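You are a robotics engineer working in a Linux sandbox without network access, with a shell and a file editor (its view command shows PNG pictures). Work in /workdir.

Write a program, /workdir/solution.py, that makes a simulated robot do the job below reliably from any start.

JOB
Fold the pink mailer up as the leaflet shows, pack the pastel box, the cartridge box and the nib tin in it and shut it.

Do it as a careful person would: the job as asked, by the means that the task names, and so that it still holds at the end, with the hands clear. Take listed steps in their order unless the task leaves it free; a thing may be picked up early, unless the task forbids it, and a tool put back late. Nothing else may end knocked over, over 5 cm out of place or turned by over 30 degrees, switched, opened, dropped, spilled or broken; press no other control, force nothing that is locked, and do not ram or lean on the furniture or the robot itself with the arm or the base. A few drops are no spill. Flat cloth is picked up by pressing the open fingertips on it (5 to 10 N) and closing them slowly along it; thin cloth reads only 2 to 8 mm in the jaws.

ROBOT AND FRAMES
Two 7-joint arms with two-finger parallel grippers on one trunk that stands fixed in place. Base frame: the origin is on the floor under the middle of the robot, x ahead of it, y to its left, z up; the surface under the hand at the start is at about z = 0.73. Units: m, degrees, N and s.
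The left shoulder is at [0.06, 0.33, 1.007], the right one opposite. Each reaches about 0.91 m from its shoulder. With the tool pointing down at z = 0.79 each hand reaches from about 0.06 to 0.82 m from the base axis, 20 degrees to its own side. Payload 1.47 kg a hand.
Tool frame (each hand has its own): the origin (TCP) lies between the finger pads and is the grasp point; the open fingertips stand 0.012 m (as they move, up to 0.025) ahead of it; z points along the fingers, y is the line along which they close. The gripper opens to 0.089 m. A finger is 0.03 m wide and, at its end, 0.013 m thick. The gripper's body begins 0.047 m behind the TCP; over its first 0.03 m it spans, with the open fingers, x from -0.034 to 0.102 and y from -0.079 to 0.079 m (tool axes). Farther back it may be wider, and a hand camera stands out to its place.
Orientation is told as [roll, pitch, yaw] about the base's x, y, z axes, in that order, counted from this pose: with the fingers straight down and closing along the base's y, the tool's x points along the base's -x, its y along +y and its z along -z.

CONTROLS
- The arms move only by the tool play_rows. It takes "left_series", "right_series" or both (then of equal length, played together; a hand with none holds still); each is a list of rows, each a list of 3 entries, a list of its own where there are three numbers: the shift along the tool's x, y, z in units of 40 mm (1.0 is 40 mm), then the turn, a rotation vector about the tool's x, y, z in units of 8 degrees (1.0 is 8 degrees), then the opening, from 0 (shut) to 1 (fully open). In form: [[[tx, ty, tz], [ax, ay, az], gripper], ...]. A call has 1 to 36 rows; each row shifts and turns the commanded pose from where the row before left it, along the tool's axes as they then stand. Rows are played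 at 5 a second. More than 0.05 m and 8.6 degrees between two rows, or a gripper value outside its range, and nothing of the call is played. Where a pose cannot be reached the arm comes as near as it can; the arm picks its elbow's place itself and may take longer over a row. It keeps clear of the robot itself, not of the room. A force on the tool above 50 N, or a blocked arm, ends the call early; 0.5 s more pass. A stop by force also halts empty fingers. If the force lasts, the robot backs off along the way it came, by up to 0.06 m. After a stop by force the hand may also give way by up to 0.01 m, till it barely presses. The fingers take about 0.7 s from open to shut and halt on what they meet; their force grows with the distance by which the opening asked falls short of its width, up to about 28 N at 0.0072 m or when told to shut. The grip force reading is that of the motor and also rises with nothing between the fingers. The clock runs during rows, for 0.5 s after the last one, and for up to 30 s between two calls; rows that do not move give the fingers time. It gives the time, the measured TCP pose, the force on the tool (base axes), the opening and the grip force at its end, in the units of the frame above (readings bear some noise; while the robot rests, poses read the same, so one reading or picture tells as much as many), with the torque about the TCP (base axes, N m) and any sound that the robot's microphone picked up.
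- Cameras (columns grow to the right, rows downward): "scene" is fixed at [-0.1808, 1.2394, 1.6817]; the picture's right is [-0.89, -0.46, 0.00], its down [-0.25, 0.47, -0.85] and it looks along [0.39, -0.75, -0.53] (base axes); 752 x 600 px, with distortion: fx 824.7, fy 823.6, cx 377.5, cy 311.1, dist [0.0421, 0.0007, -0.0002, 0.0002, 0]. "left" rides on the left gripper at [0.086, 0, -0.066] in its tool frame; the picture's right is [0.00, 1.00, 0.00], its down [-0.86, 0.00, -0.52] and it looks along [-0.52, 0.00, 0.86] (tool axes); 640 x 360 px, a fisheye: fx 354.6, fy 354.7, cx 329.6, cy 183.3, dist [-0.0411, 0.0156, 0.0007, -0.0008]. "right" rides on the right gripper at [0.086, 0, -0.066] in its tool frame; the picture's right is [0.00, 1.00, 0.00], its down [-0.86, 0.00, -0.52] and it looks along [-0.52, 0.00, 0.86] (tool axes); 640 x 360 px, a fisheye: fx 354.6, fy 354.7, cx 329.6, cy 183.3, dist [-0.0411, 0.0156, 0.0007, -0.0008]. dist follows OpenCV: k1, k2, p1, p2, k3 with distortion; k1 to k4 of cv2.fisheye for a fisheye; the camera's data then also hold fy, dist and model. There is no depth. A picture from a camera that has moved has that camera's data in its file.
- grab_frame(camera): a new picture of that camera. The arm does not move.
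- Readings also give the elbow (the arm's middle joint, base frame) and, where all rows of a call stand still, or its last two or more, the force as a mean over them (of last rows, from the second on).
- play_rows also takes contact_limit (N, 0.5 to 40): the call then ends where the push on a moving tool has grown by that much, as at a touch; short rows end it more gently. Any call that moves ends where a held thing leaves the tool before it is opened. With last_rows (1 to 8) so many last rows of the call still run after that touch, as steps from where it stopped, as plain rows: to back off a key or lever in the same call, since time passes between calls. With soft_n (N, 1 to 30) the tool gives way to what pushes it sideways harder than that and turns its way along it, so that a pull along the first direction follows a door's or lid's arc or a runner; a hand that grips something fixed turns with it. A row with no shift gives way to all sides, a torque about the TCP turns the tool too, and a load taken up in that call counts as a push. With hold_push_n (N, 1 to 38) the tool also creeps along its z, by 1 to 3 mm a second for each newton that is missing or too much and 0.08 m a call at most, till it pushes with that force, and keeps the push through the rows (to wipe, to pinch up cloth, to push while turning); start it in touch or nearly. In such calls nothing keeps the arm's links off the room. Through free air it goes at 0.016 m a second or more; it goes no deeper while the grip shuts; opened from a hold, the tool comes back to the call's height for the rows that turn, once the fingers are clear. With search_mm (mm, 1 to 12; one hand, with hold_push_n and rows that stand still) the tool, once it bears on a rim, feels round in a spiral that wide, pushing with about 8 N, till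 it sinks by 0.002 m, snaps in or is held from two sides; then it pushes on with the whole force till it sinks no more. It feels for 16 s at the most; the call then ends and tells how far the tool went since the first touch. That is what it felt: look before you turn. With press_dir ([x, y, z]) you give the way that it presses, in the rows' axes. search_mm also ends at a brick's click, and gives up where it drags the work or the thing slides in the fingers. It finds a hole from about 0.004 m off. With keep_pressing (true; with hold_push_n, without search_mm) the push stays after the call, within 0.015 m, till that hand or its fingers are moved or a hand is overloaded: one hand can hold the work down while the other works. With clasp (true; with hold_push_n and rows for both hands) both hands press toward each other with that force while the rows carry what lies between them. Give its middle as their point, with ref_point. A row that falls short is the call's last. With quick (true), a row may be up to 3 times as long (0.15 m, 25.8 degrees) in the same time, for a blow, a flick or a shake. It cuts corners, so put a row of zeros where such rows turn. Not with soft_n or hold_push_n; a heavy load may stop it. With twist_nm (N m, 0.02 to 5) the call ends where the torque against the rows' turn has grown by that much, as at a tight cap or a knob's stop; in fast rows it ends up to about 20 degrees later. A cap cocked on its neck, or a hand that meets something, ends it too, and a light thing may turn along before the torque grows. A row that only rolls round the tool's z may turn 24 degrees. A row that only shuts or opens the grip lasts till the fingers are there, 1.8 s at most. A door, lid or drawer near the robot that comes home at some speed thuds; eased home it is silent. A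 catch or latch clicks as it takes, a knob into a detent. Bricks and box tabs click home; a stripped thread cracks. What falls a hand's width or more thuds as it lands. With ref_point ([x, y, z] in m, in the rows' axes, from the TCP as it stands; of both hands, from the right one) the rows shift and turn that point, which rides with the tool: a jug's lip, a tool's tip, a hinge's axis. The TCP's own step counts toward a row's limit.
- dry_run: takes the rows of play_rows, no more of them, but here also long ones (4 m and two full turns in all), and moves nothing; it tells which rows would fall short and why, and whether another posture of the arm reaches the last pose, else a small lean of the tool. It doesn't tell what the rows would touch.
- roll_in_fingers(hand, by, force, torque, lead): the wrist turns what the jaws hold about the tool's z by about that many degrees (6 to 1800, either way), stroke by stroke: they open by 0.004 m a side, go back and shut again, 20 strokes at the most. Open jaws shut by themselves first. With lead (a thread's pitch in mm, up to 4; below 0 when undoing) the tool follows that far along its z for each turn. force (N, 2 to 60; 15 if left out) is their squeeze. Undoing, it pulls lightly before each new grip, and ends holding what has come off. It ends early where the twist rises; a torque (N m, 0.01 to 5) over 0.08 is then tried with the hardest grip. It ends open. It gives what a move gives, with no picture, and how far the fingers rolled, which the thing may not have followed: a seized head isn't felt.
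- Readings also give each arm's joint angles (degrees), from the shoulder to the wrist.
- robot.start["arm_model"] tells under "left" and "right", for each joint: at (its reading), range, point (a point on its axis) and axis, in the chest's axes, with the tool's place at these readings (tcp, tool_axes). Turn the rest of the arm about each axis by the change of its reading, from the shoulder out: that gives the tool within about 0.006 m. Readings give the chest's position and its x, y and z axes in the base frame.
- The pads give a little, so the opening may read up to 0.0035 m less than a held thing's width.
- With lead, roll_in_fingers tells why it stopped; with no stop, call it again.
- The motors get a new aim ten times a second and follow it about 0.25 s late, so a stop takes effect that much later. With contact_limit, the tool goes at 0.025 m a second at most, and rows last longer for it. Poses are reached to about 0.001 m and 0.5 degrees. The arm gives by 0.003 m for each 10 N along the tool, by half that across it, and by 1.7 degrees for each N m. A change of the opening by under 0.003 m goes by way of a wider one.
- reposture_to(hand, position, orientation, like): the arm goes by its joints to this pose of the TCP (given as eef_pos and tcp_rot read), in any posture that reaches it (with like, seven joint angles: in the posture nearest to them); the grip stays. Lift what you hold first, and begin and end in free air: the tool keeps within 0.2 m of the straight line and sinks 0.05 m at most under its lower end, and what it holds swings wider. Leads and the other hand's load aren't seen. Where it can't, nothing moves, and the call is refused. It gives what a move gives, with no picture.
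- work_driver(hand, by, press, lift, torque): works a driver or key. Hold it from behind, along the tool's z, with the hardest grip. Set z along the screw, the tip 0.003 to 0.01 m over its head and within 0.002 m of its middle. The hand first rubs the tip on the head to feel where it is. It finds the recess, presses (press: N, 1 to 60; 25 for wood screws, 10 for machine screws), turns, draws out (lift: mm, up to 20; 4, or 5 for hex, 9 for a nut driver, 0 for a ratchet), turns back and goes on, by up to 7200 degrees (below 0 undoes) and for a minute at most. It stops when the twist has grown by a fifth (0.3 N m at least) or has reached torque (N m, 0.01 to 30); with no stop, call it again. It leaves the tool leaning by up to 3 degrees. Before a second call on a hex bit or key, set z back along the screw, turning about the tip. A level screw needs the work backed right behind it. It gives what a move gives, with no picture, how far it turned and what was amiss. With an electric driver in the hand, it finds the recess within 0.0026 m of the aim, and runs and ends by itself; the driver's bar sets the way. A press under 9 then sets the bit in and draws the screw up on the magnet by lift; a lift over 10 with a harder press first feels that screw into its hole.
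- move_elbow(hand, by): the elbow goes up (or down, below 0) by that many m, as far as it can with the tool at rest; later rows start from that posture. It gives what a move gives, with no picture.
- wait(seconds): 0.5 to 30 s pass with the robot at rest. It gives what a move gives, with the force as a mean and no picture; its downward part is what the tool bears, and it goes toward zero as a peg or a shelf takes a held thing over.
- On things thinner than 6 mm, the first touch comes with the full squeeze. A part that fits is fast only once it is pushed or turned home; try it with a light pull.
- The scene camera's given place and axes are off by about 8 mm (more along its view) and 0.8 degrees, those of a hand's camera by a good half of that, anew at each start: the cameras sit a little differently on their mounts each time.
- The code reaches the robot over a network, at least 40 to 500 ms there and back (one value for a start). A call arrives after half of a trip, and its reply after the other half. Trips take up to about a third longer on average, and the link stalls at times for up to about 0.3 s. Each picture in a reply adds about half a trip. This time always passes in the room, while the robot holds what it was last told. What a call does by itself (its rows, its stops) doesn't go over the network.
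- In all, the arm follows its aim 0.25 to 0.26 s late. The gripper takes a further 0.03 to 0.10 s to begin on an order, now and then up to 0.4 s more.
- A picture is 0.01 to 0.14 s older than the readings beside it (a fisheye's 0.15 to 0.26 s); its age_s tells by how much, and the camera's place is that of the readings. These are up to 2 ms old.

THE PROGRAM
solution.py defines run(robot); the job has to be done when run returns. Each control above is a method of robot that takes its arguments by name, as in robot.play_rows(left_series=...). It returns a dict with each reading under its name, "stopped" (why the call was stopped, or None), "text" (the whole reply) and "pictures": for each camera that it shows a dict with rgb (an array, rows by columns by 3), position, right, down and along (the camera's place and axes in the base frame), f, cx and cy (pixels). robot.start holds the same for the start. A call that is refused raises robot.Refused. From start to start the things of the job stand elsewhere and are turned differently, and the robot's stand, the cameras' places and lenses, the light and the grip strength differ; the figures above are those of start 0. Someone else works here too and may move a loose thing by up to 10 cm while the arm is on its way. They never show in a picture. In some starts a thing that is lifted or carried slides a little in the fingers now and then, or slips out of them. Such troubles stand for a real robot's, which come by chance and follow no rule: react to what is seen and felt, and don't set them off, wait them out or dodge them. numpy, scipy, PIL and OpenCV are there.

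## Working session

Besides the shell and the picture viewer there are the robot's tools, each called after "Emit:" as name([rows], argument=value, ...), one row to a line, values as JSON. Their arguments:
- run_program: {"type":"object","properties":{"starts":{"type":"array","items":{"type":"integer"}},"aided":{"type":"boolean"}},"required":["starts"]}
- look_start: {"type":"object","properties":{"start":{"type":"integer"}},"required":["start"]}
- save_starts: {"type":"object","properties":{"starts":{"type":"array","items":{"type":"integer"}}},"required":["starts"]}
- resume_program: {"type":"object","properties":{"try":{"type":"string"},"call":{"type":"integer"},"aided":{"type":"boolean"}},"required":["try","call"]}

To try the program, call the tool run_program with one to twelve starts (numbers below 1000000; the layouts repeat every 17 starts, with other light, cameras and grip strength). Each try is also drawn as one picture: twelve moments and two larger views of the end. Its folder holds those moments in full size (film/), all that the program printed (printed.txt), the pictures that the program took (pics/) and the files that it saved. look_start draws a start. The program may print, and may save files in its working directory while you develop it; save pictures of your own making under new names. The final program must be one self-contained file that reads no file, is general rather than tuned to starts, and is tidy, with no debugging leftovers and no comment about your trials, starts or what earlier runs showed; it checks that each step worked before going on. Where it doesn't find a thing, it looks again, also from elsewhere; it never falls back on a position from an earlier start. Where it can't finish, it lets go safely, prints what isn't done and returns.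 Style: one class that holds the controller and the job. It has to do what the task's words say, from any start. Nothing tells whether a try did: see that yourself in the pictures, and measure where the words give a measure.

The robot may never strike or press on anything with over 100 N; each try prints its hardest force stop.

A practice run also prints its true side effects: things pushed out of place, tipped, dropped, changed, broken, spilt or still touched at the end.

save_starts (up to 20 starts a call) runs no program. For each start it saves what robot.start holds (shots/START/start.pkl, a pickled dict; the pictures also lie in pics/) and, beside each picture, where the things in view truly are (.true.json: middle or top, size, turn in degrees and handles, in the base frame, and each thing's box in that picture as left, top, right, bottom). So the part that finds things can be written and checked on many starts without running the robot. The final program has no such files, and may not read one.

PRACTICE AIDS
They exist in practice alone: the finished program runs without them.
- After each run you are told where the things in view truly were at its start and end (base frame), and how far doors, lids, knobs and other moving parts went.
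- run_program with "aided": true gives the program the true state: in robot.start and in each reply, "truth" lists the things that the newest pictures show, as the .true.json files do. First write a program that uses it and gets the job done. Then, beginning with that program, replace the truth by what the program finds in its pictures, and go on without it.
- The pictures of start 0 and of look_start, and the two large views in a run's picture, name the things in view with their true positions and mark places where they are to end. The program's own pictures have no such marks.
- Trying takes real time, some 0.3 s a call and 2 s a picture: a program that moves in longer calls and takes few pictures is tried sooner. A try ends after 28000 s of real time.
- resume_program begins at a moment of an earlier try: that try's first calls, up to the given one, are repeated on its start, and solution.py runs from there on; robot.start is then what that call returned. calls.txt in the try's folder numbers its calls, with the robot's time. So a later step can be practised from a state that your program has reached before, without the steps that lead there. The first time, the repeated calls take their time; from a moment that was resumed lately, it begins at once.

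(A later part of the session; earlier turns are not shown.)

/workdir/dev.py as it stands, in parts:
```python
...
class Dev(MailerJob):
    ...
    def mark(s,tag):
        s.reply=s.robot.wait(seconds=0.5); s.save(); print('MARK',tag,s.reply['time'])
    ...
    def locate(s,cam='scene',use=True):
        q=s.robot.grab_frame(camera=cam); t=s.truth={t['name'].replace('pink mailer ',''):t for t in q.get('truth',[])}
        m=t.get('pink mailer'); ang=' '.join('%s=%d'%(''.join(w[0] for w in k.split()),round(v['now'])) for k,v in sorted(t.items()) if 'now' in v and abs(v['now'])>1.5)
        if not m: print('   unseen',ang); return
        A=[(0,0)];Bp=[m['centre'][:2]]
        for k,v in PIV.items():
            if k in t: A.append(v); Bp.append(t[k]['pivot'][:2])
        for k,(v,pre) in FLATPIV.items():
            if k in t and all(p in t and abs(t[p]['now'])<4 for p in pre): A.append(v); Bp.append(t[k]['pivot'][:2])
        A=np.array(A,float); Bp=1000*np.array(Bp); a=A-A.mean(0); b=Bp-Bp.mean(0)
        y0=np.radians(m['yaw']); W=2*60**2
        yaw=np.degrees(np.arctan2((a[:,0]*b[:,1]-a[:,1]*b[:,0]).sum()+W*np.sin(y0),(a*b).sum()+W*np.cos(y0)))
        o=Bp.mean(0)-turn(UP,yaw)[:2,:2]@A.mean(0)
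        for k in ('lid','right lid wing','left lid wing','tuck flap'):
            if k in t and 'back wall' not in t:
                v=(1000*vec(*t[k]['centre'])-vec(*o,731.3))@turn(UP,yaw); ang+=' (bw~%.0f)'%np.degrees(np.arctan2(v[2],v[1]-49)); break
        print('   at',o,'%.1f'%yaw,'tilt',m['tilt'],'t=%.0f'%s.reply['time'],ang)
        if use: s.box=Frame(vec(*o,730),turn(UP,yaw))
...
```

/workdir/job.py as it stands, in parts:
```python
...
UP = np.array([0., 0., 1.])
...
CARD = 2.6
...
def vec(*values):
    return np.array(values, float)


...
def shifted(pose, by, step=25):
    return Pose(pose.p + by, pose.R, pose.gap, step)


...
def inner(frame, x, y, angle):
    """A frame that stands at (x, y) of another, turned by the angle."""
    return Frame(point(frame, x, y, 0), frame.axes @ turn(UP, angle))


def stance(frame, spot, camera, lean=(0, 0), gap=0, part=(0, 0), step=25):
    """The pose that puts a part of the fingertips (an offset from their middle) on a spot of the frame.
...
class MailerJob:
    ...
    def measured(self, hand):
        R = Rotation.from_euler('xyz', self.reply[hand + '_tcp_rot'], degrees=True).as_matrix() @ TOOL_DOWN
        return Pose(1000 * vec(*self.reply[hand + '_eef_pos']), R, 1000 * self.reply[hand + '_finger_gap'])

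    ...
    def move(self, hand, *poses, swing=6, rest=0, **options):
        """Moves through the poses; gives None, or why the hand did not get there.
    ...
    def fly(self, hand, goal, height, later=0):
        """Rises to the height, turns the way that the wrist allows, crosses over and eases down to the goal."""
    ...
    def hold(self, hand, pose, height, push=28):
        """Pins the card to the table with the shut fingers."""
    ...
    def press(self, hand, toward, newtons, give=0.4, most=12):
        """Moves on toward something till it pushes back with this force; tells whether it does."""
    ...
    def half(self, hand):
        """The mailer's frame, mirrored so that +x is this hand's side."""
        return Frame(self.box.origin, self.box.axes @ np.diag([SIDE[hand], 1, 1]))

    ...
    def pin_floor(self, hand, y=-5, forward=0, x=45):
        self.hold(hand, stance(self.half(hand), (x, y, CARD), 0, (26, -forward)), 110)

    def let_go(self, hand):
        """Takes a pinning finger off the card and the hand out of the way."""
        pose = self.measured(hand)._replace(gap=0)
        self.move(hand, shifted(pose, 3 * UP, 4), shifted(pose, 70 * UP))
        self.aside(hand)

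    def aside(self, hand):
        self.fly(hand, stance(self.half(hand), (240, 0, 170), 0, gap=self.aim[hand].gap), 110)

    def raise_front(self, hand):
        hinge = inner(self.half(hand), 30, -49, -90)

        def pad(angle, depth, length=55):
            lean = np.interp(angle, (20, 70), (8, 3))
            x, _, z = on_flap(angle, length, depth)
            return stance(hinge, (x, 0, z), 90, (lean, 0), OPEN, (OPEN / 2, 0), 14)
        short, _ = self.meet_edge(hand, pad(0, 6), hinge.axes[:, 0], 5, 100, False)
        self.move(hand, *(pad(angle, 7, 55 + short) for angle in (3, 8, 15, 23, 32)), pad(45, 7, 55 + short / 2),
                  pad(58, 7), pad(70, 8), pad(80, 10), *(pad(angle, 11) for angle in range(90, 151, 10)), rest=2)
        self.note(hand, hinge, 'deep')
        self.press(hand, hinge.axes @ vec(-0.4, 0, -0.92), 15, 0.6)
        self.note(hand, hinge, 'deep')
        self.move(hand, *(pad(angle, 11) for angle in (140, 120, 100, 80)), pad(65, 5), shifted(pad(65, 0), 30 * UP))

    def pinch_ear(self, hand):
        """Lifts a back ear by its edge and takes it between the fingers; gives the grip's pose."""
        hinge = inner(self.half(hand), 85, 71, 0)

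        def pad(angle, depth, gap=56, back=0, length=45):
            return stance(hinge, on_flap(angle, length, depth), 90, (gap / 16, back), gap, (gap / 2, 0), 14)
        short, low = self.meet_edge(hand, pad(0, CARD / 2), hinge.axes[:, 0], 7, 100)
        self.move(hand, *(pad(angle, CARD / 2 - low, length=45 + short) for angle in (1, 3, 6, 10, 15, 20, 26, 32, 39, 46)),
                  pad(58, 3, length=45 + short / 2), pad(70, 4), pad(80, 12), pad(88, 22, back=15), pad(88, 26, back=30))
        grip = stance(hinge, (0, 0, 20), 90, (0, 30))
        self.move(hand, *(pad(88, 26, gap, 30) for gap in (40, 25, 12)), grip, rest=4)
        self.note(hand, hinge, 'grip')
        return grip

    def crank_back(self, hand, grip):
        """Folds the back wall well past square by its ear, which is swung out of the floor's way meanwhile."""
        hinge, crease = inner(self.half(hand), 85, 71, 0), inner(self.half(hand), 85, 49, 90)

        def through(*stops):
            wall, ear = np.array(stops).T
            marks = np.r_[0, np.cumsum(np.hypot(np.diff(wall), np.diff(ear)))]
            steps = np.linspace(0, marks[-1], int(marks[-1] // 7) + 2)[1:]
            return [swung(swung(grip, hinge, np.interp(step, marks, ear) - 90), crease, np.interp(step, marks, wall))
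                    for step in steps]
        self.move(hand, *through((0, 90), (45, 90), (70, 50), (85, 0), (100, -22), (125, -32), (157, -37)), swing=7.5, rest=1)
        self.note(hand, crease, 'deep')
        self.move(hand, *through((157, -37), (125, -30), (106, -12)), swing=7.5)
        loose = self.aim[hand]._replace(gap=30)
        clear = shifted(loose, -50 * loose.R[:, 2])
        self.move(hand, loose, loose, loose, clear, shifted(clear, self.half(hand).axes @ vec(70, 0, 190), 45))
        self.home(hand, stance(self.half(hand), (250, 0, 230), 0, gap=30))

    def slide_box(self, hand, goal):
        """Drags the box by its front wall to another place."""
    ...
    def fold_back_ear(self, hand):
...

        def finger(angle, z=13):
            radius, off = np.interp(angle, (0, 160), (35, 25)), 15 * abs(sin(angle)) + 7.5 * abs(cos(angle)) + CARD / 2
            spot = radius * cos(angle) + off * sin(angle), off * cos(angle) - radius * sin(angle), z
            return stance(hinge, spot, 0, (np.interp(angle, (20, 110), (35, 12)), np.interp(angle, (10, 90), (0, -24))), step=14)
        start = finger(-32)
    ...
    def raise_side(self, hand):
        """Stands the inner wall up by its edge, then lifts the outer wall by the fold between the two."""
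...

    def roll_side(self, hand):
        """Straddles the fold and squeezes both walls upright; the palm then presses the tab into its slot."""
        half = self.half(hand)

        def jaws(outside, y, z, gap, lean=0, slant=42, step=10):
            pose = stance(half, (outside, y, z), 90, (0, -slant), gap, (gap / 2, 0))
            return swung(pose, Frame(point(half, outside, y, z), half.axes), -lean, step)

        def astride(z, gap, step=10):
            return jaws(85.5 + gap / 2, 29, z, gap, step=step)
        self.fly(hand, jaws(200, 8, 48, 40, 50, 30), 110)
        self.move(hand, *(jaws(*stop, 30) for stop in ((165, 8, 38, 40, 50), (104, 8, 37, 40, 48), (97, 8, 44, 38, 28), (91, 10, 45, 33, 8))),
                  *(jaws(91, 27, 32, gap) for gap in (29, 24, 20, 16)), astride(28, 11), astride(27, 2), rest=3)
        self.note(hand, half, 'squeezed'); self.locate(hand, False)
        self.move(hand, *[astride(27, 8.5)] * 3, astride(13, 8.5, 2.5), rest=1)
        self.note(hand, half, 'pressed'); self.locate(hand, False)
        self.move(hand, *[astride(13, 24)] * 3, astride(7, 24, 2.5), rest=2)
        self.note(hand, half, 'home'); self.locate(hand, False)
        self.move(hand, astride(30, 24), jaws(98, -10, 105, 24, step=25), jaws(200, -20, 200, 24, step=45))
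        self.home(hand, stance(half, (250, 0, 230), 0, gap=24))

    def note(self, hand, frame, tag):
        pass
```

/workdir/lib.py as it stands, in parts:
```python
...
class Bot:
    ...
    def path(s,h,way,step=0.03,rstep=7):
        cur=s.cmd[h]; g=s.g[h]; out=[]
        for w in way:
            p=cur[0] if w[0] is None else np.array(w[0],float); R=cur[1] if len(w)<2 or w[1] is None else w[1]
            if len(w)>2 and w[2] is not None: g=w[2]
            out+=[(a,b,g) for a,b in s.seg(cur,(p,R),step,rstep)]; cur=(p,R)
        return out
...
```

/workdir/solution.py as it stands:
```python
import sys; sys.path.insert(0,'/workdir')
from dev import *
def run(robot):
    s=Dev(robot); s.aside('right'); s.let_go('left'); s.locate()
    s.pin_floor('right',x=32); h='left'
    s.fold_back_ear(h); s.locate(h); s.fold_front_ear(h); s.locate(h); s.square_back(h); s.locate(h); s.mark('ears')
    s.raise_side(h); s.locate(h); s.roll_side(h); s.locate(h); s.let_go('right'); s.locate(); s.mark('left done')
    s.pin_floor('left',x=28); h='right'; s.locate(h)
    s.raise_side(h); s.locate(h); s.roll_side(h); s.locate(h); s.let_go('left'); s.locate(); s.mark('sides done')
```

```bash
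cd /workdir; head -24 runs/070_start0/printed.txt; grep -c click runs/069_start0/log.txt; grep click runs/069_start0/log.txt | cut -c 180-; grep wait runs/070_start0/calls.txt | tr '\n' ' '; head -32 runs/070_start0/log.txt | cut -c1-185
```

```text
restored 1.0
   at [387. -24.] -90.0 tilt 0 t=267 lbe=-9 lfe=-8 rbe=86 (bw~81)
   ear l tip [-20.6 -17.2  13.6] err [ 1.5 -0.4  0.6] gap 0.2/20 F [ 0.  -0.5  0.2]
   at [390.  -25.2] -91.2 tilt 0 t=288 bw=71 fw=82 lbe=80 lfe=-8 llw=24 rbe=85 rfe=91
   ear l tip [ 63.  -45.2  23.1] err [ 2.  -0.8  1.2] gap 11.5/1 F [ 0.6 -0.1 -0.1]
   at [390.  -25.2] -91.2 tilt 0 t=297 bw=71 fw=89 lbe=80 lfe=167 rbe=85 rfe=91
   at [390.  -25.2] -91.2 tilt 0 t=300 bw=71 fw=82 lbe=80 lfe=90 rbe=85 rfe=91
   square l tip [104.3  51.5  92.8] err [ 1.3 -0.6  0.8] gap 0.0/23 F [ 0.3  1.  -0.2]
   at [390. -25.] -91.2 tilt 0 t=306 bw=88 fw=82 lbe=80 llw=33 rbe=85 rfe=91
   at [389.9 -25. ] -91.1 tilt 0 t=309 bw=82 fw=82 lbe=80 lfe=90 llw=25 rbe=85 rfe=91
MARK ears 311.1
   preload l tip [  0.4   0.1 -23. ] err [ 4.2 -0.1  1.8] gap 0.0/22 F [ 8.7 -0.8  4.2]
   stood l tip [78.  -0.7  1. ] err [ 3.8 -0.7  0.4] gap 0.0/22 F [ 8.  -1.5  0.8]
   at [390.2 -25. ] -91.0 tilt 0 t=326 bw=82 fw=82 lbe=80 lfe=90 liw=73 low=5 lwt=12 rbe=85 rfe=91
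   bitten l tip [77.9 -0.6  0.9] err [ 4.6 -0.6  0.3] gap 0.0/22 F [ 9.5 -0.   1.9]
   up l tip [23.5 -1.5 44.8] err [ 1.4 -1.5 -0.1] gap 0.0/22 F [ 1.  -0.2  0.1]
   at [390.2 -25.2] -91.0 tilt 0 t=332 bw=79 fw=82 lbe=87 lfe=90 liw=38 llw=25 low=83 lwt=4 rbe=85 rfe=91
   at [390.1 -25.3] -90.9 tilt 0 t=335 bw=79 fw=82 lbe=80 lfe=90 liw=38 rbe=85 rfe=91
   squeezed l tip [84.8 25.8 29.5] err [-0.7 -3.3  2.9] gap 9.4/13 F [ 0.5 -7.6  8.6]
   at [391.4 -24.8] -91.8 tilt 0 t=346 bw=78 fw=82 lbe=90 lfe=90 liw=121 llw=25 low=90 lwt=58 rbe=85 rfe=91
   pressed l tip [84.8 28.8 22.2] err [-0.6  0.   9.5] gap 10.0/4 F [-2.8 -4.9 22. ]
   at [391.6 -24.8] -91.8 tilt 0 t=350 bw=78 fw=82 lbe=90 lfe=90 liw=119 llw=25 low=90 lwt=59 rbe=85 rfe=91
   home l tip [85.  28.5 20.2] err [-0.3 -0.  13.7] gap 23.7/0 F [-0.8 -4.1 31.6]
   at [391.8 -24.8] -91.7 tilt 0 t=354 bw=79 fw=82 lbe=89 lfe=90 liw=101 llw=25 low=89 lwt=70 rbe=85 rfe=91
0
33 90.3 s wait 58 147.6 s wait 87 214.7 s wait 107 260.3 s wait 130 311.1 s wait 155 371.6 s wait 187 442.6 s wait r t=262.1 aim=[ 388.9 -265.   924.4] err=[ 2.  -0.3 -1.2] F=[-0.1  0.1  0. ] gap=0.0 q=[-3, -23, 13, 147, 6, 56, 96] el=[ -11.4 -312.6 1295. ] | [381.7  32.  760.9] [-1.7  1.  25.5] 
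l t=264.4 aim=[381.7  32.  830.9] err=[-4.5  1.  -1. ] F=[ 0.   0.2 -0.9] gap=0.2 q=[17, 1, 23, 146, 53, 24, 82] el=[ 107.1  295.4 1300.8] | [ 391.2 -265.2  923.1] [ 0.3 -0.4 -0.2] 
l t=267.4 aim=[386.7 215.  924.4] err=[ 0.2  0.2 -0.7] F=[-0.3  0.7  0. ] gap=0.2 q=[12, -21, 7, 145, 3, 56, 107] el=[   2.3  336.3 1300.7] | [ 391.2 -264.8  922.9] [-0.  -0.2  0. ] 
r t=271.6 aim=[382.  -66.7 774.6] err=[0.6 0.3 0.7] F=[ 0.  -0.6 -0.5] gap=0.0 q=[10, 10, 26, 146, 61, 19, 67] el=[ 151.1 -290.5 1286.6] | [387.1 215.1 923.7] [ 0.9 -0.1 -0.6] 
r t=274.3 aim=[380.8 -67.7 749.6] err=[ 1.6  1.4 11.2] F=[-8.4 -2.4 28.4] gap=0.0 q=[9, 13, 27, 145, 65, 17, 63] el=[ 166.2 -286.3 1281.5] | [386.6 215.  924. ] [0.2 0.2 0.6] 
r t=275.5 aim=[378.7 -68.3 749.7] err=[ 3.7  2.  11.2] F=[-5.5  0.5 26.7] gap=0.0 q=[9, 13, 27, 145, 66, 17, 62] el=[ 166.  -291.5 1281.1] | [386.6 215.  923.9] [-0.2 -0.1  0. ] 
r t=276.9 aim=[377.4 -68.1 749.3] err=[ 4.8  1.8 11.6] F=[-1.4 -2.4 27.6] gap=0.0 q=[9, 13, 28, 146, 66, 16, 62] el=[ 168.  -285.8 1280.5] | [386.7 215.  923.9] [-0.2  0.2 -1.2] 
l t=280.3 aim=[474.8 121.4 803. ] err=[ 0.5  0.1 -0. ] F=[-0.2 -0.6 -0.3] gap=0.2 q=[2, 14, 14, 135, 58, 36, 56] el=[ 179.6  313.3 1280.2] | [382.3 -66.3 760.9] [-1.8  0.  26.1] 
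l t=285.1 aim=[411.4  43.9 764.8] err=[-0.4  1.5  0.6] F=[-0.5  0.   0.2] gap=0.2 q=[63, 23, -20, 125, 171, -8, -34] el=[ 148.9  194.5 1254.1] | [383.6 -67.6 760.8] [-1.1 -3.1 27.2] 
l t=287.9 aim=[410.9 145.1 784.4] err=[-1.3 -0.3  1.2] F=[ 0.6  0.6 -1. ] gap=0.2 q=[17, 4, 15, 151, 97, 10, 27] el=[ 126.5  297.8 1295.4] | [383.6 -67.5 760.8] [-1.  -4.4 27.3] 
l t=292.1 aim=[271.4  95.3 802.7] err=[-0.6  1.6  1.6] F=[ 0.   0.1 -0.2] gap=50.6 q=[19, -13, 31, 160, 13, 32, 128] el=[  30.7  311.3 1303.3] | [383.6 -67.5 760.8] [-1.5 -1.6 27.9] 
l t=296.6 aim=[346.7  36.7 777. ] err=[-0.7  2.1  1.2] F=[-0.1  0.6 -0.1] gap=11.5 q=[17, 11, 28, 142, -10, 29, 142] el=[ 149.5  277.2 1283.9] | [383.7 -67.4 760.8] [-1.1 -3.  26.5] 
l t=299.5 aim=[352.8 110.6 776.2] err=[-0.4  1.  -1. ] F=[ 0.9  0.8 -0.2] gap=37.9 q=[10, 4, 26, 151, -4, 26, 129] el=[ 120.1  296.3 1296.8] | [383.7 -67.4 760.8] [-0.8 -2.2 26.8] 
l t=303.2 aim=[515.5 162.9 840.2] err=[-0.1  0.2  0.8] F=[-0.1  0.9 -0.7] gap=0.0 q=[-18, 23, 24, 118, 38, 58, 69] el=[ 217.3  358.9 1261.1] | [383.7 -67.3 760.8] [-1.1 -2.2 26.5] 
l t=306.3 aim=[449.1  92.2 840.2] err=[-0.6  1.3  0.8] F=[ 1.   0.3 -0.2] gap=0.0 q=[-13, 14, 29, 130, 48, 50, 69] el=[ 181.6  331.9 1279.8] | [383.6 -67.3 760.8] [-1.2 -3.3 26.4] 
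l t=309.2 aim=[483.8 173.5 840.2] err=[-0.5 -0.9  1.2] F=[ 0.  -0.4 -0.4] gap=0.0 q=[-18, 17, 23, 125, 41, 58, 65] el=[ 190.9  351.7 1271.3] | [383.7 -67.2 760.8] [-0.7 -2.1 25.7] 
l t=314.3 aim=[389.5 203.5 773.1] err=[-1.8  1.8 -1.5] F=[-0.7 -0.3  0.4] gap=0.0 q=[-1, 2, 22, 154, -2, 25, 112] el=[ 118.3  309.8 1295.4] | [383.8 -67.1 760.8] [-0.1 -1.2 26.3] 
l t=317.0 aim=[389.2 203.7 752.1] err=[-0.   0.7  2.2] F=[-0.5  1.8  4.8] gap=0.0 q=[-1, 6, 20, 153, -6, 21, 115] el=[ 142.1  313.8 1293.2] | [383.7 -67.1 760.8] [-0.8 -2.4 26.5] 
l t=319.2 aim=[389.  192.7 752.1] err=[0.2 3.2 2.4] F=[0.6 7.1 6.1] gap=0.0 q=[0, 7, 20, 152, -7, 21, 117] el=[ 144.4  308.8 1291. ] | [383.8 -67.1 760.8] [-0.1 -2.5 26.6] 
l t=320.7 aim=[389.  191.6 752.7] err=[0.2 4.2 1.8] F=[1.  8.7 4.2] gap=0.0 q=[1, 7, 20, 152, -8, 22, 117] el=[ 144.4  308.8 1291. ] | [383.8 -67.1 760.8] [-0.7 -2.5 26.6] 
l t=326.2 aim=[388.2 137.1 755. ] err=[-0.6  3.8  0.4] F=[-1.3  8.   0.8] gap=0.0 q=[6, 10, 23, 148, -10, 23, 127] el=[ 157.   299.5 1288.4] | [383.7 -67.3 760.8] [-0.2 -2.6 27.5] 
l t=328.2 aim=[388.2 136.2 755. ] err=[-0.6  4.6  0.3] F=[0.2 9.5 1.9] gap=0.0 q=[6, 10, 22, 148, -10, 24, 127] el=[ 157.   299.5 1288.4] | [383.7 -67.3 760.8] [-0.5 -2.8 26.7] 
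l t=332.0 aim=[387.1  85.2 799.3] err=[-1.4  1.4 -0.1] F=[-0.2  1.   0.1] gap=0.0 q=[9, 6, 27, 142, -6, 33, 130] el=[ 133.8  292.9 1292.6] | [383.8 -67.4 760.8] [-0.4 -2.3 27.5] 
l t=335.0 aim=[379.5 205.2 864.4] err=[-0.2  1.7  0.5] F=[-0.2  0.3 -1. ] gap=0.0 q=[-1, -17, 22, 151, 9, 44, 103] el=[  23.6  310.1 1300.5] | [383.8 -67.3 760.8] [-0.5 -2.3 27.1] 
l t=339.5 aim=[389.4 176.9 807.2] err=[ 0.1  0.3 -0.1] F=[ 0.1  0.5 -0.7] gap=40.0 q=[35, -5, -26, 165, 123, 42, -95] el=[  92.3  335.4 1304.6] | [383.8 -67.3 760.8] [-0.9 -2.2 28.2] 
l t=346.5 aim=[404.   60.  775.3] err=[-3.3 -0.6  2.9] F=[-7.6  0.6  8.6] gap=9.4 q=[116, 46, -57, 130, 157, -7, -85] el=[  -2.7  105.  1189.2] | [384.4 -66.9 760.6] [ 0.8 -1.6 25.3] 
l t=350.4 aim=[403.8  60.  761.5] err=[ 0.  -0.6  9.5] F=[-4.9 -2.7 22. ] gap=10.0 q=[116, 47, -55, 131, 150, -6, -76] el=[  -1.7  102.2 1185.3] | [384.4 -66.8 760.6] [ 0.6 -1.9 24.4] 
l t=354.4 aim=[403.7  60.  755.6] err=[-0.  -0.3 13.7] F=[-4.1 -0.7 31.6] gap=23.7 q=[114, 46, -54, 131, 149, -6, -76] el=[   2.8  102.5 1189.7] | [384.4 -66.8 760.6] [ 1.3 -1.4 24.8] 
l t=358.2 aim=[356.4 163.3 948.6] err=[-1.5  3.   0.1] F=[-0.2 -0.2  0.2] gap=23.7 q=[176, 32, -131, 145, 168, -26, -124] el=[ -63.2  281.5 1271.8] | [384.2 -66.5 760.6] [ 1.2 -1.1 25.9
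l t=363.7 aim=[394.2 224.7 985.1] err=[-0.4  0.3  0.1] F=[0.6 0.2 1.2] gap=23.7 q=[18, -24, -1, 137, 0, 66, 107] el=[  -5.2  350.8 1297. ] | [384.3 -66.7 760.6] [-0.3 -0.1 25.9] 
r t=366.7 aim=[384.3 -66.7 830.6] err=[-1.  -2.6 -2.3] F=[ 0.3  0.1 -0.8] gap=0.0 q=[9, -2, 25, 148, 54, 27, 77] el=[  94.1 -300.5 1302.4] | [394.1 224.5 985.1] [ 0.  -0.3  0.1] 
r t=369.6 aim=[ 382.8 -264.9  924.4] err=[ 1.9 -1.1  1.1] F=[-0.1 -0.3  0.1] gap=0.0 q=[-1, -25, 11, 148, 6, 57, 99] el=[ -14.9 -320.6 1296.6] | [394.2 224.7 985.1] [ 0.1 -0.3 -0.2] 
```

View /workdir/runs/070_start0/film.png

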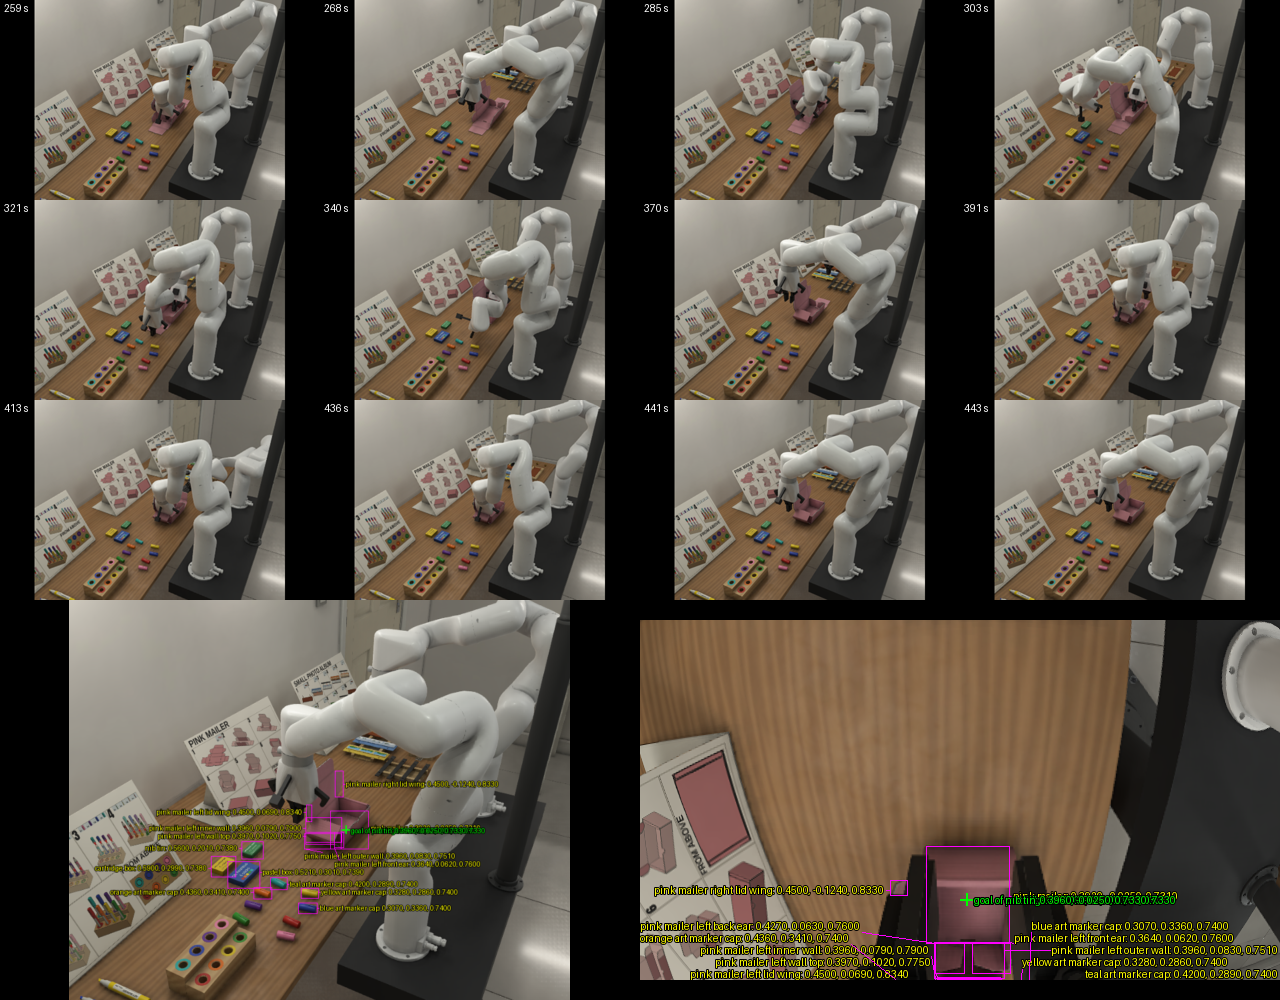

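```bash
cd /workdir; for r in 050 051 052 053 054 055 056; do echo == $r; grep -A1 -E 'deep' runs/${r}_start0/printed.txt | cut -c1-170; done; cat runs/056_start0/solution.py | tail -22; cat runs/056_start0/printed.txt | cut -c1-150
```

```text
== 050
   deep r tip [-81.1  -1.7  23.5] err [ 1.1 -1.7  5.2] gap 89.1/1 F [ 8.6  6.3 18.6]
   at [318.2 -32.3] -87.1 tilt 0 t=117 fw=146 lfe=-26 rfe=-26
== 051
   deep r tip [-81.9   1.4  27.8] err [-0.1  1.4  1. ] gap 88.8/0 F [-0.1 -0.1 -0.3]
   deep r tip [-87.3  -0.6  17.4] err [-0.8 -0.6  1.6] gap 88.8/0 F [ 0.3  0.  -0.1]
   at [336.6 -86.6] -97.5 tilt 0 t=126 
--
   deep r tip [-21.7   0.4  36.9] err [ 8.7  0.2 14.3] gap 0.0/23 F [ 4.2 -5.5 32.5]
   deep r tip [-22.7   1.1  36.2] err [ 6.5  1.  10.9] gap 0.0/23 F [ 2.7 -6.9 27.3]
   at [330.2 -86. ] -99.9 tilt 0 t=185 bw=60 llw=-10 l=142 rbe=29 rlw=-11 tf=-10
== 052
   deep r tip [-80.2  -1.5  31.6] err [ 1.4 -1.4  4.6] gap 89.3/1 F [3.5 2.5 8.4]
   deep r tip [-85.7  -2.   23.1] err [ 0.7 -1.9  7.1] gap 89.3/1 F [ 4.7  2.  11.1]
   at [322.2 -20.4] -88.3 tilt 0 t=125 fw=88 lfe=-23 rfe=-23
--
   deep r tip [-10.8   0.2  36.5] err [10.5  0.  12.1] gap 0.0/22 F [ 5.6 -7.5 20.5]
   deep r tip [-10.8   0.2  36.5] err [10.5  0.  12.1] gap 0.0/22 F [ 5.6 -7.5 20.5]
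   at [299.3 -15.8] -96.3 tilt 0 t=192 bw=35 lfe=-23 llw=-8 l=142 rbe=27 rlw=-9
== 053
   deep r tip [-81.9  -1.6  32.2] err [-0.2 -1.5  5.4] gap 89.0/0 F [4.6 0.4 9.1]
   deep r tip [-84.3  -1.7  26.8] err [ 0.2 -1.6  6.5] gap 89.0/1 F [ 5.   1.9 11. ]
   at [309.8 -31. ] -87.8 tilt 0 t=127 fw=84 lfe=-11 rfe=-11
--
   deep r tip [-21.4   0.9  26. ] err [0.3 0.8 1.6] gap 0.1/22 F [-0.1 -0.1  0.1]
   deep r tip [-26.8  -0.1  14.9] err [-0.3 -0.2  1.6] gap 0.1/23 F [0.  0.1 0.1]
   at [307.9 -31. ] -88.7 tilt 0 t=202 bw=21 fw=78 lfe=-11 rbe=18 rfe=-10
== 054
   deep r tip [-82.1   0.1  31. ] err [-0.5  0.2  4.2] gap 88.9/0 F [ 4.8 -0.2  9.7]
   deep r tip [-84.2  -0.2  26.6] err [ 0.1 -0.2  6.1] gap 88.9/0 F [ 4.5  3.6 11.2]
  ! left 125.6 left hand out of reach, approached as far as the arm can: row 2 (row 2: the arm would meet the other arm; short by 0.008 m and 5.0 degrees)
== 055
   deep r tip [-80.9  -1.5  31.4] err [ 0.8 -1.5  4.4] gap 89.4/1 F [3.6 2.3 9. ]
   deep r tip [-82.8  -1.8  27.3] err [ 0.9 -1.7  5.2] gap 89.4/1 F [ 4.8  0.6 11.3]
   at [310.4 -23. ] -89.0 tilt 0 t=131 lfe=-8 rfe=-8
== 056
import sys; sys.path.insert(0,'/workdir')
from dev import *
def run(robot):
    s=Dev(robot); h='right'; s.locate()
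    s.pin_floor('left',25,-5); s.locate()
    g=s.pinch_ear(h)
    if s.measured(h).gap<1.5: return
    s.let_go('left'); s.hold('left',stance(s.half('left'),(172,0,CARD),0,(12,0)),110)
    s.crank_back(h,g); s.let_go('left'); s.locate()
    s.mark('walls')
    s.pin_floor('left'); s.locate()
    s.fold_ear(h,1,86); s.locate(h,False)
    s.fold_ear(h,-1,84); s.aside(h); s.locate(h)
    s.let_go('left'); s.locate()
    s.mark('right ears')
restored 0.6
   at [386.6 -26.4] -89.8 tilt 0 t=148 lfe=-9 rfe=-9
   at [387.  -26.6] -89.9 tilt 0 t=157 fw=82 lfe=-9
   preload r tip [ -2.6   1.  -20.1] err [1.5 1.2 2.4] gap 57.2/3 F [5.8 0.9 2.8]
   grip r tip [-0.9  1.5 22.6] err [-1.   1.6  2.7] gap 3.0/25 F [ 2.5  1.4 -0. ]
None
   (150, -36) r tip [-11.6 -14.3  24.7] err [2.  0.6 3.2] gap 4.7/26 F [1.4 0.8 4.3]
   at [387.  -24.2] -90.0 tilt 1 t=195 lbe=-16 lfe=-8 liw=2 low=-4 rbe=-37 rfe=-8 (bw~145)
None
   (164, -38) r tip [-15.9 -14.6  23. ] err [ 2.2 -0.2  5.2] gap 11.1/28 F [ 2.8 -2.6  9.6]
   at [385.  -24.4] -90.8 tilt 0 t=197 lbe=-24 lfe=-8 rbe=-33 rfe=-8 (bw~147)
None
   (106, -12) r tip [ -0.8 -16.8  24. ] err [1.5 1.4 0.8] gap 2.9/25 F [-0.8  1.2 -0.6]
   at [388. -24.] -90.0 tilt 2 t=201 lbe=-9 lfe=-8 liw=4 low=-9 lwt=3 rbe=-13 rfe=-8 row=2 (bw~105)
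   at [387.7 -24.3] -89.8 tilt 0 t=213 lbe=-9 lfe=-8 (bw~82)
MARK walls 215.3
   at [388.  -24.8] -90.0 tilt 0 t=224 bw=81 fw=82 lbe=-9 lfe=-8 rbe=2 rfe=-8
   ear r tip [-20.7 -17.1  14. ] err [0.3 1.4 1. ] gap 0.2/22 F [ 0.1 -0.4  0.1]
   at [388.  -24.8] -90.0 tilt 0 t=234 bw=72 fw=82 lbe=-9 lfe=-8 rbe=159 rfe=-8
   at [388.  -24.8] -90.0 tilt 0 t=237 bw=71 fw=82 lbe=-9 lfe=-8 rbe=86
   ear r tip [-20.  -19.1  12.9] err [ 1.  -0.6 -0.1] gap 0.2/22 F [-0.  -1.  -0.3]
   at [388.1 -24.8] -89.8 tilt 0 t=246 bw=71 fw=72 lbe=-9 lfe=-8 rbe=86 rfe=162
   at [388.  -24.8] -90.0 tilt 0 t=252 bw=67 fw=72 lbe=-9 lfe=-8 rbe=67 rfe=87
   at [388. -24.] -90.0 tilt 0 t=258 lbe=-9 lfe=-8 rbe=67 (bw~67)
MARK right ears 259.4
```

```bash
cd /workdir; cat runs/055_start0/solution.py | tail -22; cut -c1-150 runs/055_start0/printed.txt; grep wait runs/056_start0/calls.txt | tr '\n' ' '
```

```text
import sys; sys.path.insert(0,'/workdir')
from dev import *
def run(robot):
    s=Dev(robot); h='right'; s.locate()
    s.pin_floor('left',25,-5); s.locate()
    s.raise_front(h); s.aside(h); s.let_go('left'); s.locate()
    s.slide_box(h,inner(s.table,385,-25,-90)); s.aside(h); s.locate()
    s.mark('front')
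    s.pin_floor('left',25,-5); s.locate()
    g=s.pinch_ear(h)
    if s.measured(h).gap<1.5: return
    s.let_go('left'); s.hold('left',stance(s.half('left'),(172,0,CARD),0,(12,0)),110); s.locate(); s.locate(h,False)
    s.crank_back(h,g); s.aside(h); s.let_go('left'); s.locate()
    s.mark('walls')
restored 0.7
   at [307. -22.] -91.0 tilt 0 t=90 
   at [307.1 -21.9] -90.8 tilt 0 t=100 
   preload r tip [ -4.    0.1 -13.1] err [ 1.8 -0.2 -0. ] gap 88.8/0 F [5.9 1.1 1.5]
   deep r tip [-80.9  -1.5  31.4] err [ 0.8 -1.5  4.4] gap 89.4/1 F [3.6 2.3 9. ]
   deep r tip [-82.8  -1.8  27.3] err [ 0.9 -1.7  5.2] gap 89.4/1 F [ 4.8  0.6 11.3]
   at [310.4 -23. ] -89.0 tilt 0 t=131 lfe=-8 rfe=-8
   grip r tip [ 28.1 -47.4  23.3] err [-1.8  1.6  1.5] gap 2.6/25 F [ 1.2 -0.3  5.9]
   at [385.6 -26. ] -89.8 tilt 0 t=146 lfe=-8 rfe=-8
MARK front 148.4
   at [386.2 -26.8] -89.8 tilt 0 t=157 fw=82 lfe=-8
   preload r tip [ -2.6   0.5 -20.2] err [2.2 0.7 2. ] gap 57.6/4 F [ 6.6 -0.1  4.1]
   grip r tip [-0.7  0.4 22.5] err [-0.8  0.5  2.7] gap 3.1/25 F [2.5 0.5 2.1]
   at [386.8 -25.1] -89.8 tilt 0 t=188 lfe=-8 rbe=90
   at [386.8 -25.1] -89.8 tilt 0 t=188 lfe=-8 rbe=90
None
   (70, 50) r tip [ -5.3 -13.4  28.1] err [-0.1 -0.4  2.2] gap 3.2/25 F [-0.6 -4.2  3.7]
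   at [387.4 -25. ] -89.8 tilt 0 t=193 lfe=-8 rbe=49 rfe=-8
None
   (85, 0) r tip [  3.  -20.4  23.8] err [-0.5 -2.1  1.2] gap 3.2/25 F [ 1.2 -6.   2.9]
   at [387.2 -25. ] -89.9 tilt 0 t=196 lfe=-8 rfe=-8
None
   (125, -32) r tip [ -3.9 -17.4  26.6] err [-0.6 -2.6  1.4] gap 3.1/25 F [ 2.6 -4.1  0.5]
   at [386.4 -25. ] -90.2 tilt 0 t=200 lfe=-8 rbe=-32
None
   (152, -36) r tip [-13.2 -16.3  23.8] err [ 0.  -2.3  2. ] gap 5.2/26 F [ 3.4 -4.2  4.7]
   at [385.2 -24.8] -90.3 tilt 1 t=202 lbe=-17 lfe=-8 liw=2 low=-5 rbe=-38 rfe=-8
None
   (86, 8) r tip [  1.  -18.9  23.7] err [ 0.6 -0.2  1.4] gap 2.7/25 F [ 0.5 -1.1 -1.6]
   at [388.9 -24. ] -89.4 tilt 3 t=206 lbe=-6 lfe=-8 liw=6 low=-12 lwt=3 rbe=8 rfe=-8 row=2
  ! right 212.6 right hand out of reach, approached as far as the arm can: row 11 (row 11: joint 6, 7 at its end (1 is at the shoulder); short by 0.01
   at [388.8 -24.7] -89.4 tilt 0 t=217 rbe=6 rfe=-8
MARK walls 219.0
33 90.3 s wait 58 147.6 s wait 87 215.3 s wait 107 259.4 s wait 
```

```bash
cd /workdir; python - <<'E'
s=open('job.py').read()
s=s.replace('''*(pad(angle, 11) for angle in range(90, 151, 10)), rest=2)
        self.note(hand, hinge, 'deep')
        self.press(hand, hinge.axes @ vec(-0.4, 0, -0.92), 15, 0.6)
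        self.note(hand, hinge, 'deep')
''','''*(pad(angle, 11) for angle in range(90, 151, 10)),
                  shifted(pad(150, 11), hinge.axes @ vec(-5, 0, -11), 4), rest=2)
        self.note(hand, hinge, 'deep'); self.locate(hand, False)
''')
s=s.replace('''    def pinch_ear(self, hand):''','''    def lean_front(self, hand):
        """Leans the front wall outward, so that the lid can pass over it."""
        def finger(y, z):
            return stance(self.half(hand), (70, y, z), 0, (12, 0), step=14)
        self.fly(hand, finger(-32, 60), 100)
        self.move(hand, finger(-32, 36), finger(-66, 34), finger(-50, 75))

    def pinch_ear(self, hand):''')
s=s.replace('''(157, -37)), swing=7.5, rest=1)
        self.note(hand, crease, 'deep')
        self.move(hand, *through((157, -37),''','''(163, -38)), swing=7.5, rest=1)
        self.note(hand, crease, 'deep'); self.locate(hand, False); self.locate('left', False)
        self.move(hand, *through((163, -38),''')
s=s.replace('''        def finger(angle, z=13):
''','''        def finger(angle):
            z = np.interp(angle, (20, 80), (20, 13))
''').replace("np.interp(angle, (20, 110), (35, 12))","np.interp(angle, (30, 110), (40, 12))")
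open('job.py','w').write(s)
E
cat > solution.py <<'E'
import sys; sys.path.insert(0,'/workdir')
from dev import *
def run(robot):
    s=Dev(robot); h='right'; s.locate()
    s.pin_floor('left',25,-5); s.locate(h)
    s.raise_front(h); s.aside(h); s.let_go('left'); s.locate(h)
    s.slide_box(h,inner(s.table,385,-25,-90)); s.aside(h); s.locate(h)
    s.mark('front')
    s.pin_floor('left',25,-5); s.locate(h); s.lean_front(h)
    g=s.pinch_ear(h)
    if s.measured(h).gap<1.5: return
    s.let_go('left'); s.hold('left',stance(s.half('left'),(172,0,CARD),0,(12,0)),110)
    s.crank_back(h,g); s.let_go('left'); s.locate(h); s.locate('left')
    s.mark('walls')
E
```

```text
(no output)
```

Emit:
resume_program(try="056_start0", call=33, aided=true)

```text
start 0: the program ran to its end; ended at 218 s after 52 calls; force stops 0; side effects: none; picture: runs/071_start0/film.png
truly, at the start (base frame, m): pink mailer middle [0.336, -0.126, 0.731], turned -103.0 degrees; pastel box middle [0.499, 0.161, 0.739], turned -111.0 degrees; pink mailer inside top [0.34, -0.126, 0.733], turned -103.0 degrees; cartridge box middle [0.599, 0.105, 0.738], turned -114.0 degrees; nib tin middle [0.302, 0.188, 0.738], turned -58.0 degrees; pink mailer tuck flap middle [0.553, -0.175, 0.731], turned to -0.0 degrees (shut 90.0, open 0.0); pink mailer lid middle [0.484, -0.159, 0.731], turned to -0.0 degrees (shut 90.0, open 0.0); pink mailer right lid wing middle [0.463, -0.254, 0.731], turned to 0.0 degrees (shut 90.0, open 0.0); pink mailer left lid wing middle [0.506, -0.065, 0.731], turned to 0.0 degrees (shut 90.0, open 0.0); pink mailer back wall middle [0.411, -0.143, 0.731], turned to -0.0 degrees (shut 90.0, open 0.0); mailer leaflet middle [0.752, -0.064, 0.863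], turned -92.0 degrees; pink mailer right back ear middle [0.386, -0.246, 0.731], turned to 0.0 degrees (shut 90.0, open 0.0); pink mailer left back ear middle [0.433, -0.039, 0.731], turned to 0.0 degrees (shut 90.0, open 0.0); teal art marker cap middle [0.42, 0.289, 0.74], turned 82.0 degrees; yellow art marker cap middle [0.328, 0.286, 0.74], turned 102.0 degrees; pink mailer right outer wall middle [0.31, -0.239, 0.731], turned to -0.0 degrees (shut 90.0, open 0.0)
truly, at the end (base frame, m): pink mailer middle [0.383, -0.024, 0.731], turned -90.0 degrees; pastel box middle [0.521, 0.301, 0.739], turned -90.0 degrees; pink mailer inside top [0.387, -0.024, 0.733], turned -90.0 degrees; cartridge box middle [0.59, 0.299, 0.738], turned -90.0 degrees; nib tin middle [0.56, 0.201, 0.738], turned -90.0 degrees; pink mailer left lid wing middle [0.451, 0.074, 0.832], turned to 0.1 degrees (shut 90.0, open 0.0); pink mailer left inner wall middle [0.381, 0.153, 0.731], turned to 0.2 degrees (shut 90.0, open 0.0); teal art marker cap middle [0.42, 0.289, 0.74], turned 82.0 degrees; yellow art marker cap middle [0.328, 0.286, 0.74], turned 102.0 degrees; pink mailer left wall top middle [0.382, 0.123, 0.732], turned to -0.3 degrees (shut 90.0, open 0.0); pink mailer left back ear middle [0.438, 0.083, 0.757], turned to -5.6 degrees (shut 90.0, open 0.0); pink mailer left front ear middle [0.32, 0.081, 0.755], turned to -19.8 degrees (shut 90.0, open 0.0); pink mailer left outer wall middle [0.382, 0.092, 0.732], turned to 0.0 degrees (shut 90.0, open 0.0); pink mailer right lid wing middle [0.453, -0.12, 0.832], turned to 0.1 degrees (shut 90.0, open 0.0); orange art marker cap middle [0.436, 0.341, 0.74], turned 89.0 degrees; blue art marker cap middle [0.307, 0.336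, 0.74], turned 102.0 degrees
truly, parts that move: pink mailer tuck flap turns from 90 (shut) to 0 (open) degrees: -0 at the start, -0 to 0.1 on the way, 0.1 at the end; pink mailer lid turns from 90 (shut) to 0 (open) degrees: -0 at the start, -0.1 to 0.8 on the way, 0.8 at the end; pink mailer right lid wing turns from 90 (shut) to 0 (open) degrees: 0 at the start, 0 to 0.2 on the way, 0.1 at the end; pink mailer left lid wing turns from 90 (shut) to 0 (open) degrees: 0 at the start, 0 to 0.1 on the way, 0.1 at the end; pink mailer back wall turns from 90 (shut) to 0 (open) degrees: -0 at the start, -0 to 78.3 on the way, 78.2 at the end; pink mailer right back ear turns from 90 (shut) to 0 (open) degrees: 0 at the start, -31.4 to 92.9 on the way, -12.6 at the end; pink mailer left back ear turns from 90 (shut) to 0 (open) degrees: 0 at the start, -17.4 to 0.1 on the way, -5.6 at the end; pink mailer right outer wall turns from 90 (shut) to 0 (open) degrees: -0 at the start, -0 to 2.7 on the way, 2.7 at the end
restored 0.7
   at [307. -22.] -91.0 tilt 0 t=90 
   at [307.8 -21.9] -90.9 tilt 0 t=100 
   preload r tip [ -3.3   0.4 -13.2] err [ 1.2  0.2 -0.1] gap 88.6/0 F [4.2 0.2 0.5]
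   deep r tip [-84.6  -1.5  22.7] err [ 1.8 -1.4  6.6] gap 89.7/2 F [ 9.8  3.1 18.9]
   at [310.8 -23.4] -89.1 tilt 0 t=116 fw=154 lfe=-52 rfe=-52
   at [310.6 -23. ] -89.0 tilt 0 t=128 lfe=-27 rfe=-27
   grip r tip [ 29.3 -48.5  23.7] err [-0.7  0.5  1.9] gap 2.9/26 F [-0.4 -0.1  0.3]
   at [385.4 -25.2] -90.2 tilt 0 t=143 lfe=-27 rfe=-27
MARK front 145.1
   at [386. -26.] -90.0 tilt 0 t=154 fw=81 lfe=-27
   preload r tip [ -1.4   1.3 -20.3] err [2.6 1.6 2.1] gap 57.6/4 F [6.8 0.7 3.1]
   grip r tip [ 0.3  2.5 23.4] err [0.3 2.6 3.6] gap 3.2/25 F [4.3 2.2 1.7]
   deep r tip [-15.7 -13.9  24.3] err [2.  0.3 6. ] gap 11.4/28 F [5.7 1.9 6.4]
   at [383.6 -24. ] -89.4 tilt 0 t=198 lbe=-15 rbe=-31 rfe=-21 (bw~144)
   at [383.4 -24. ] -89.4 tilt 0 t=198 lbe=-17 low=-2 rbe=-31 rfe=-21 (bw~144)
   at [382.7 -23.7] -89.8 tilt 0 t=215 lbe=-6 lfe=-20 (bw~78)
   at [382.7 -23.7] -89.8 tilt 0 t=215 lbe=-6 lfe=-20 (bw~78)
MARK walls 217.4
```

```bash
cd /workdir; python - <<'E'
s=open('job.py').read()
s=s.replace("hinge.axes @ vec(-5, 0, -11), 4), rest=2)","hinge.axes @ vec(-2, 0, -5), 4), rest=2)")
a=s.index('    def lean_front'); b=s.index('    def pinch_ear')
s=s[:a]+s[b:]
s=s.replace("(163, -38)","(157, -37)").replace("; self.locate('left', False)","")
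s=s.replace('''    def roll_side(self, hand):''','''    def clamp_ears(self, hand):
        """Pinches both ears of a side and draws them down, which holds the front and back walls square."""
        def jaws(z, gap, step=14):
            return stance(self.half(hand), (86, 0, z), -90, (0, -12), gap, step=step)
        self.fly(hand, jaws(70, 34), 110)
        self.move(hand, jaws(23, 34), jaws(23, 14), jaws(23, 0), rest=3)
        self.note(hand, self.half(hand), 'clamp'); self.locate(hand, False)
        self.move(hand, jaws(8, 0, 3), rest=1)
        self.note(hand, self.half(hand), 'clamp'); self.locate(hand, False)
        self.move(hand, jaws(0, 0, 2), rest=1)
        self.note(hand, self.half(hand), 'clamp'); self.locate(hand, False)

    def unclamp(self, hand):
        pose = self.measured(hand)._replace(gap=24)
        self.move(hand, pose._replace(gap=0, step=4), pose, pose, pose, shifted(pose, 70 * UP))
        self.aside(hand)

    def roll_side(self, hand):''')
open('job.py','w').write(s)
s=open('dev.py').read()
s=s.replace("q=s.robot.grab_frame(camera=cam);","q=s.robot.grab_frame(camera=cam); 'heard' in q['text'] and print('  ! frame',q['text'][q['text'].index('heard'):][:30]);")
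open('dev.py','w').write(s)
E
cat > solution.py <<'E'
import sys; sys.path.insert(0,'/workdir')
from dev import *
def run(robot):
    s=Dev(robot); h='left'; s.locate(h)
    s.raise_side(h); s.let_go('right'); s.locate('right'); s.mark('raised')
    s.clamp_ears('right'); s.roll_side(h); s.unclamp('right'); s.locate('right'); s.mark('left done')
    s.pin_floor('left',x=28); h='right'; s.locate(h)
    s.raise_side(h); s.roll_side(h); s.let_go('left'); s.locate('left'); s.locate('right'); s.mark('sides done')
E
```

```text
(no output)
```

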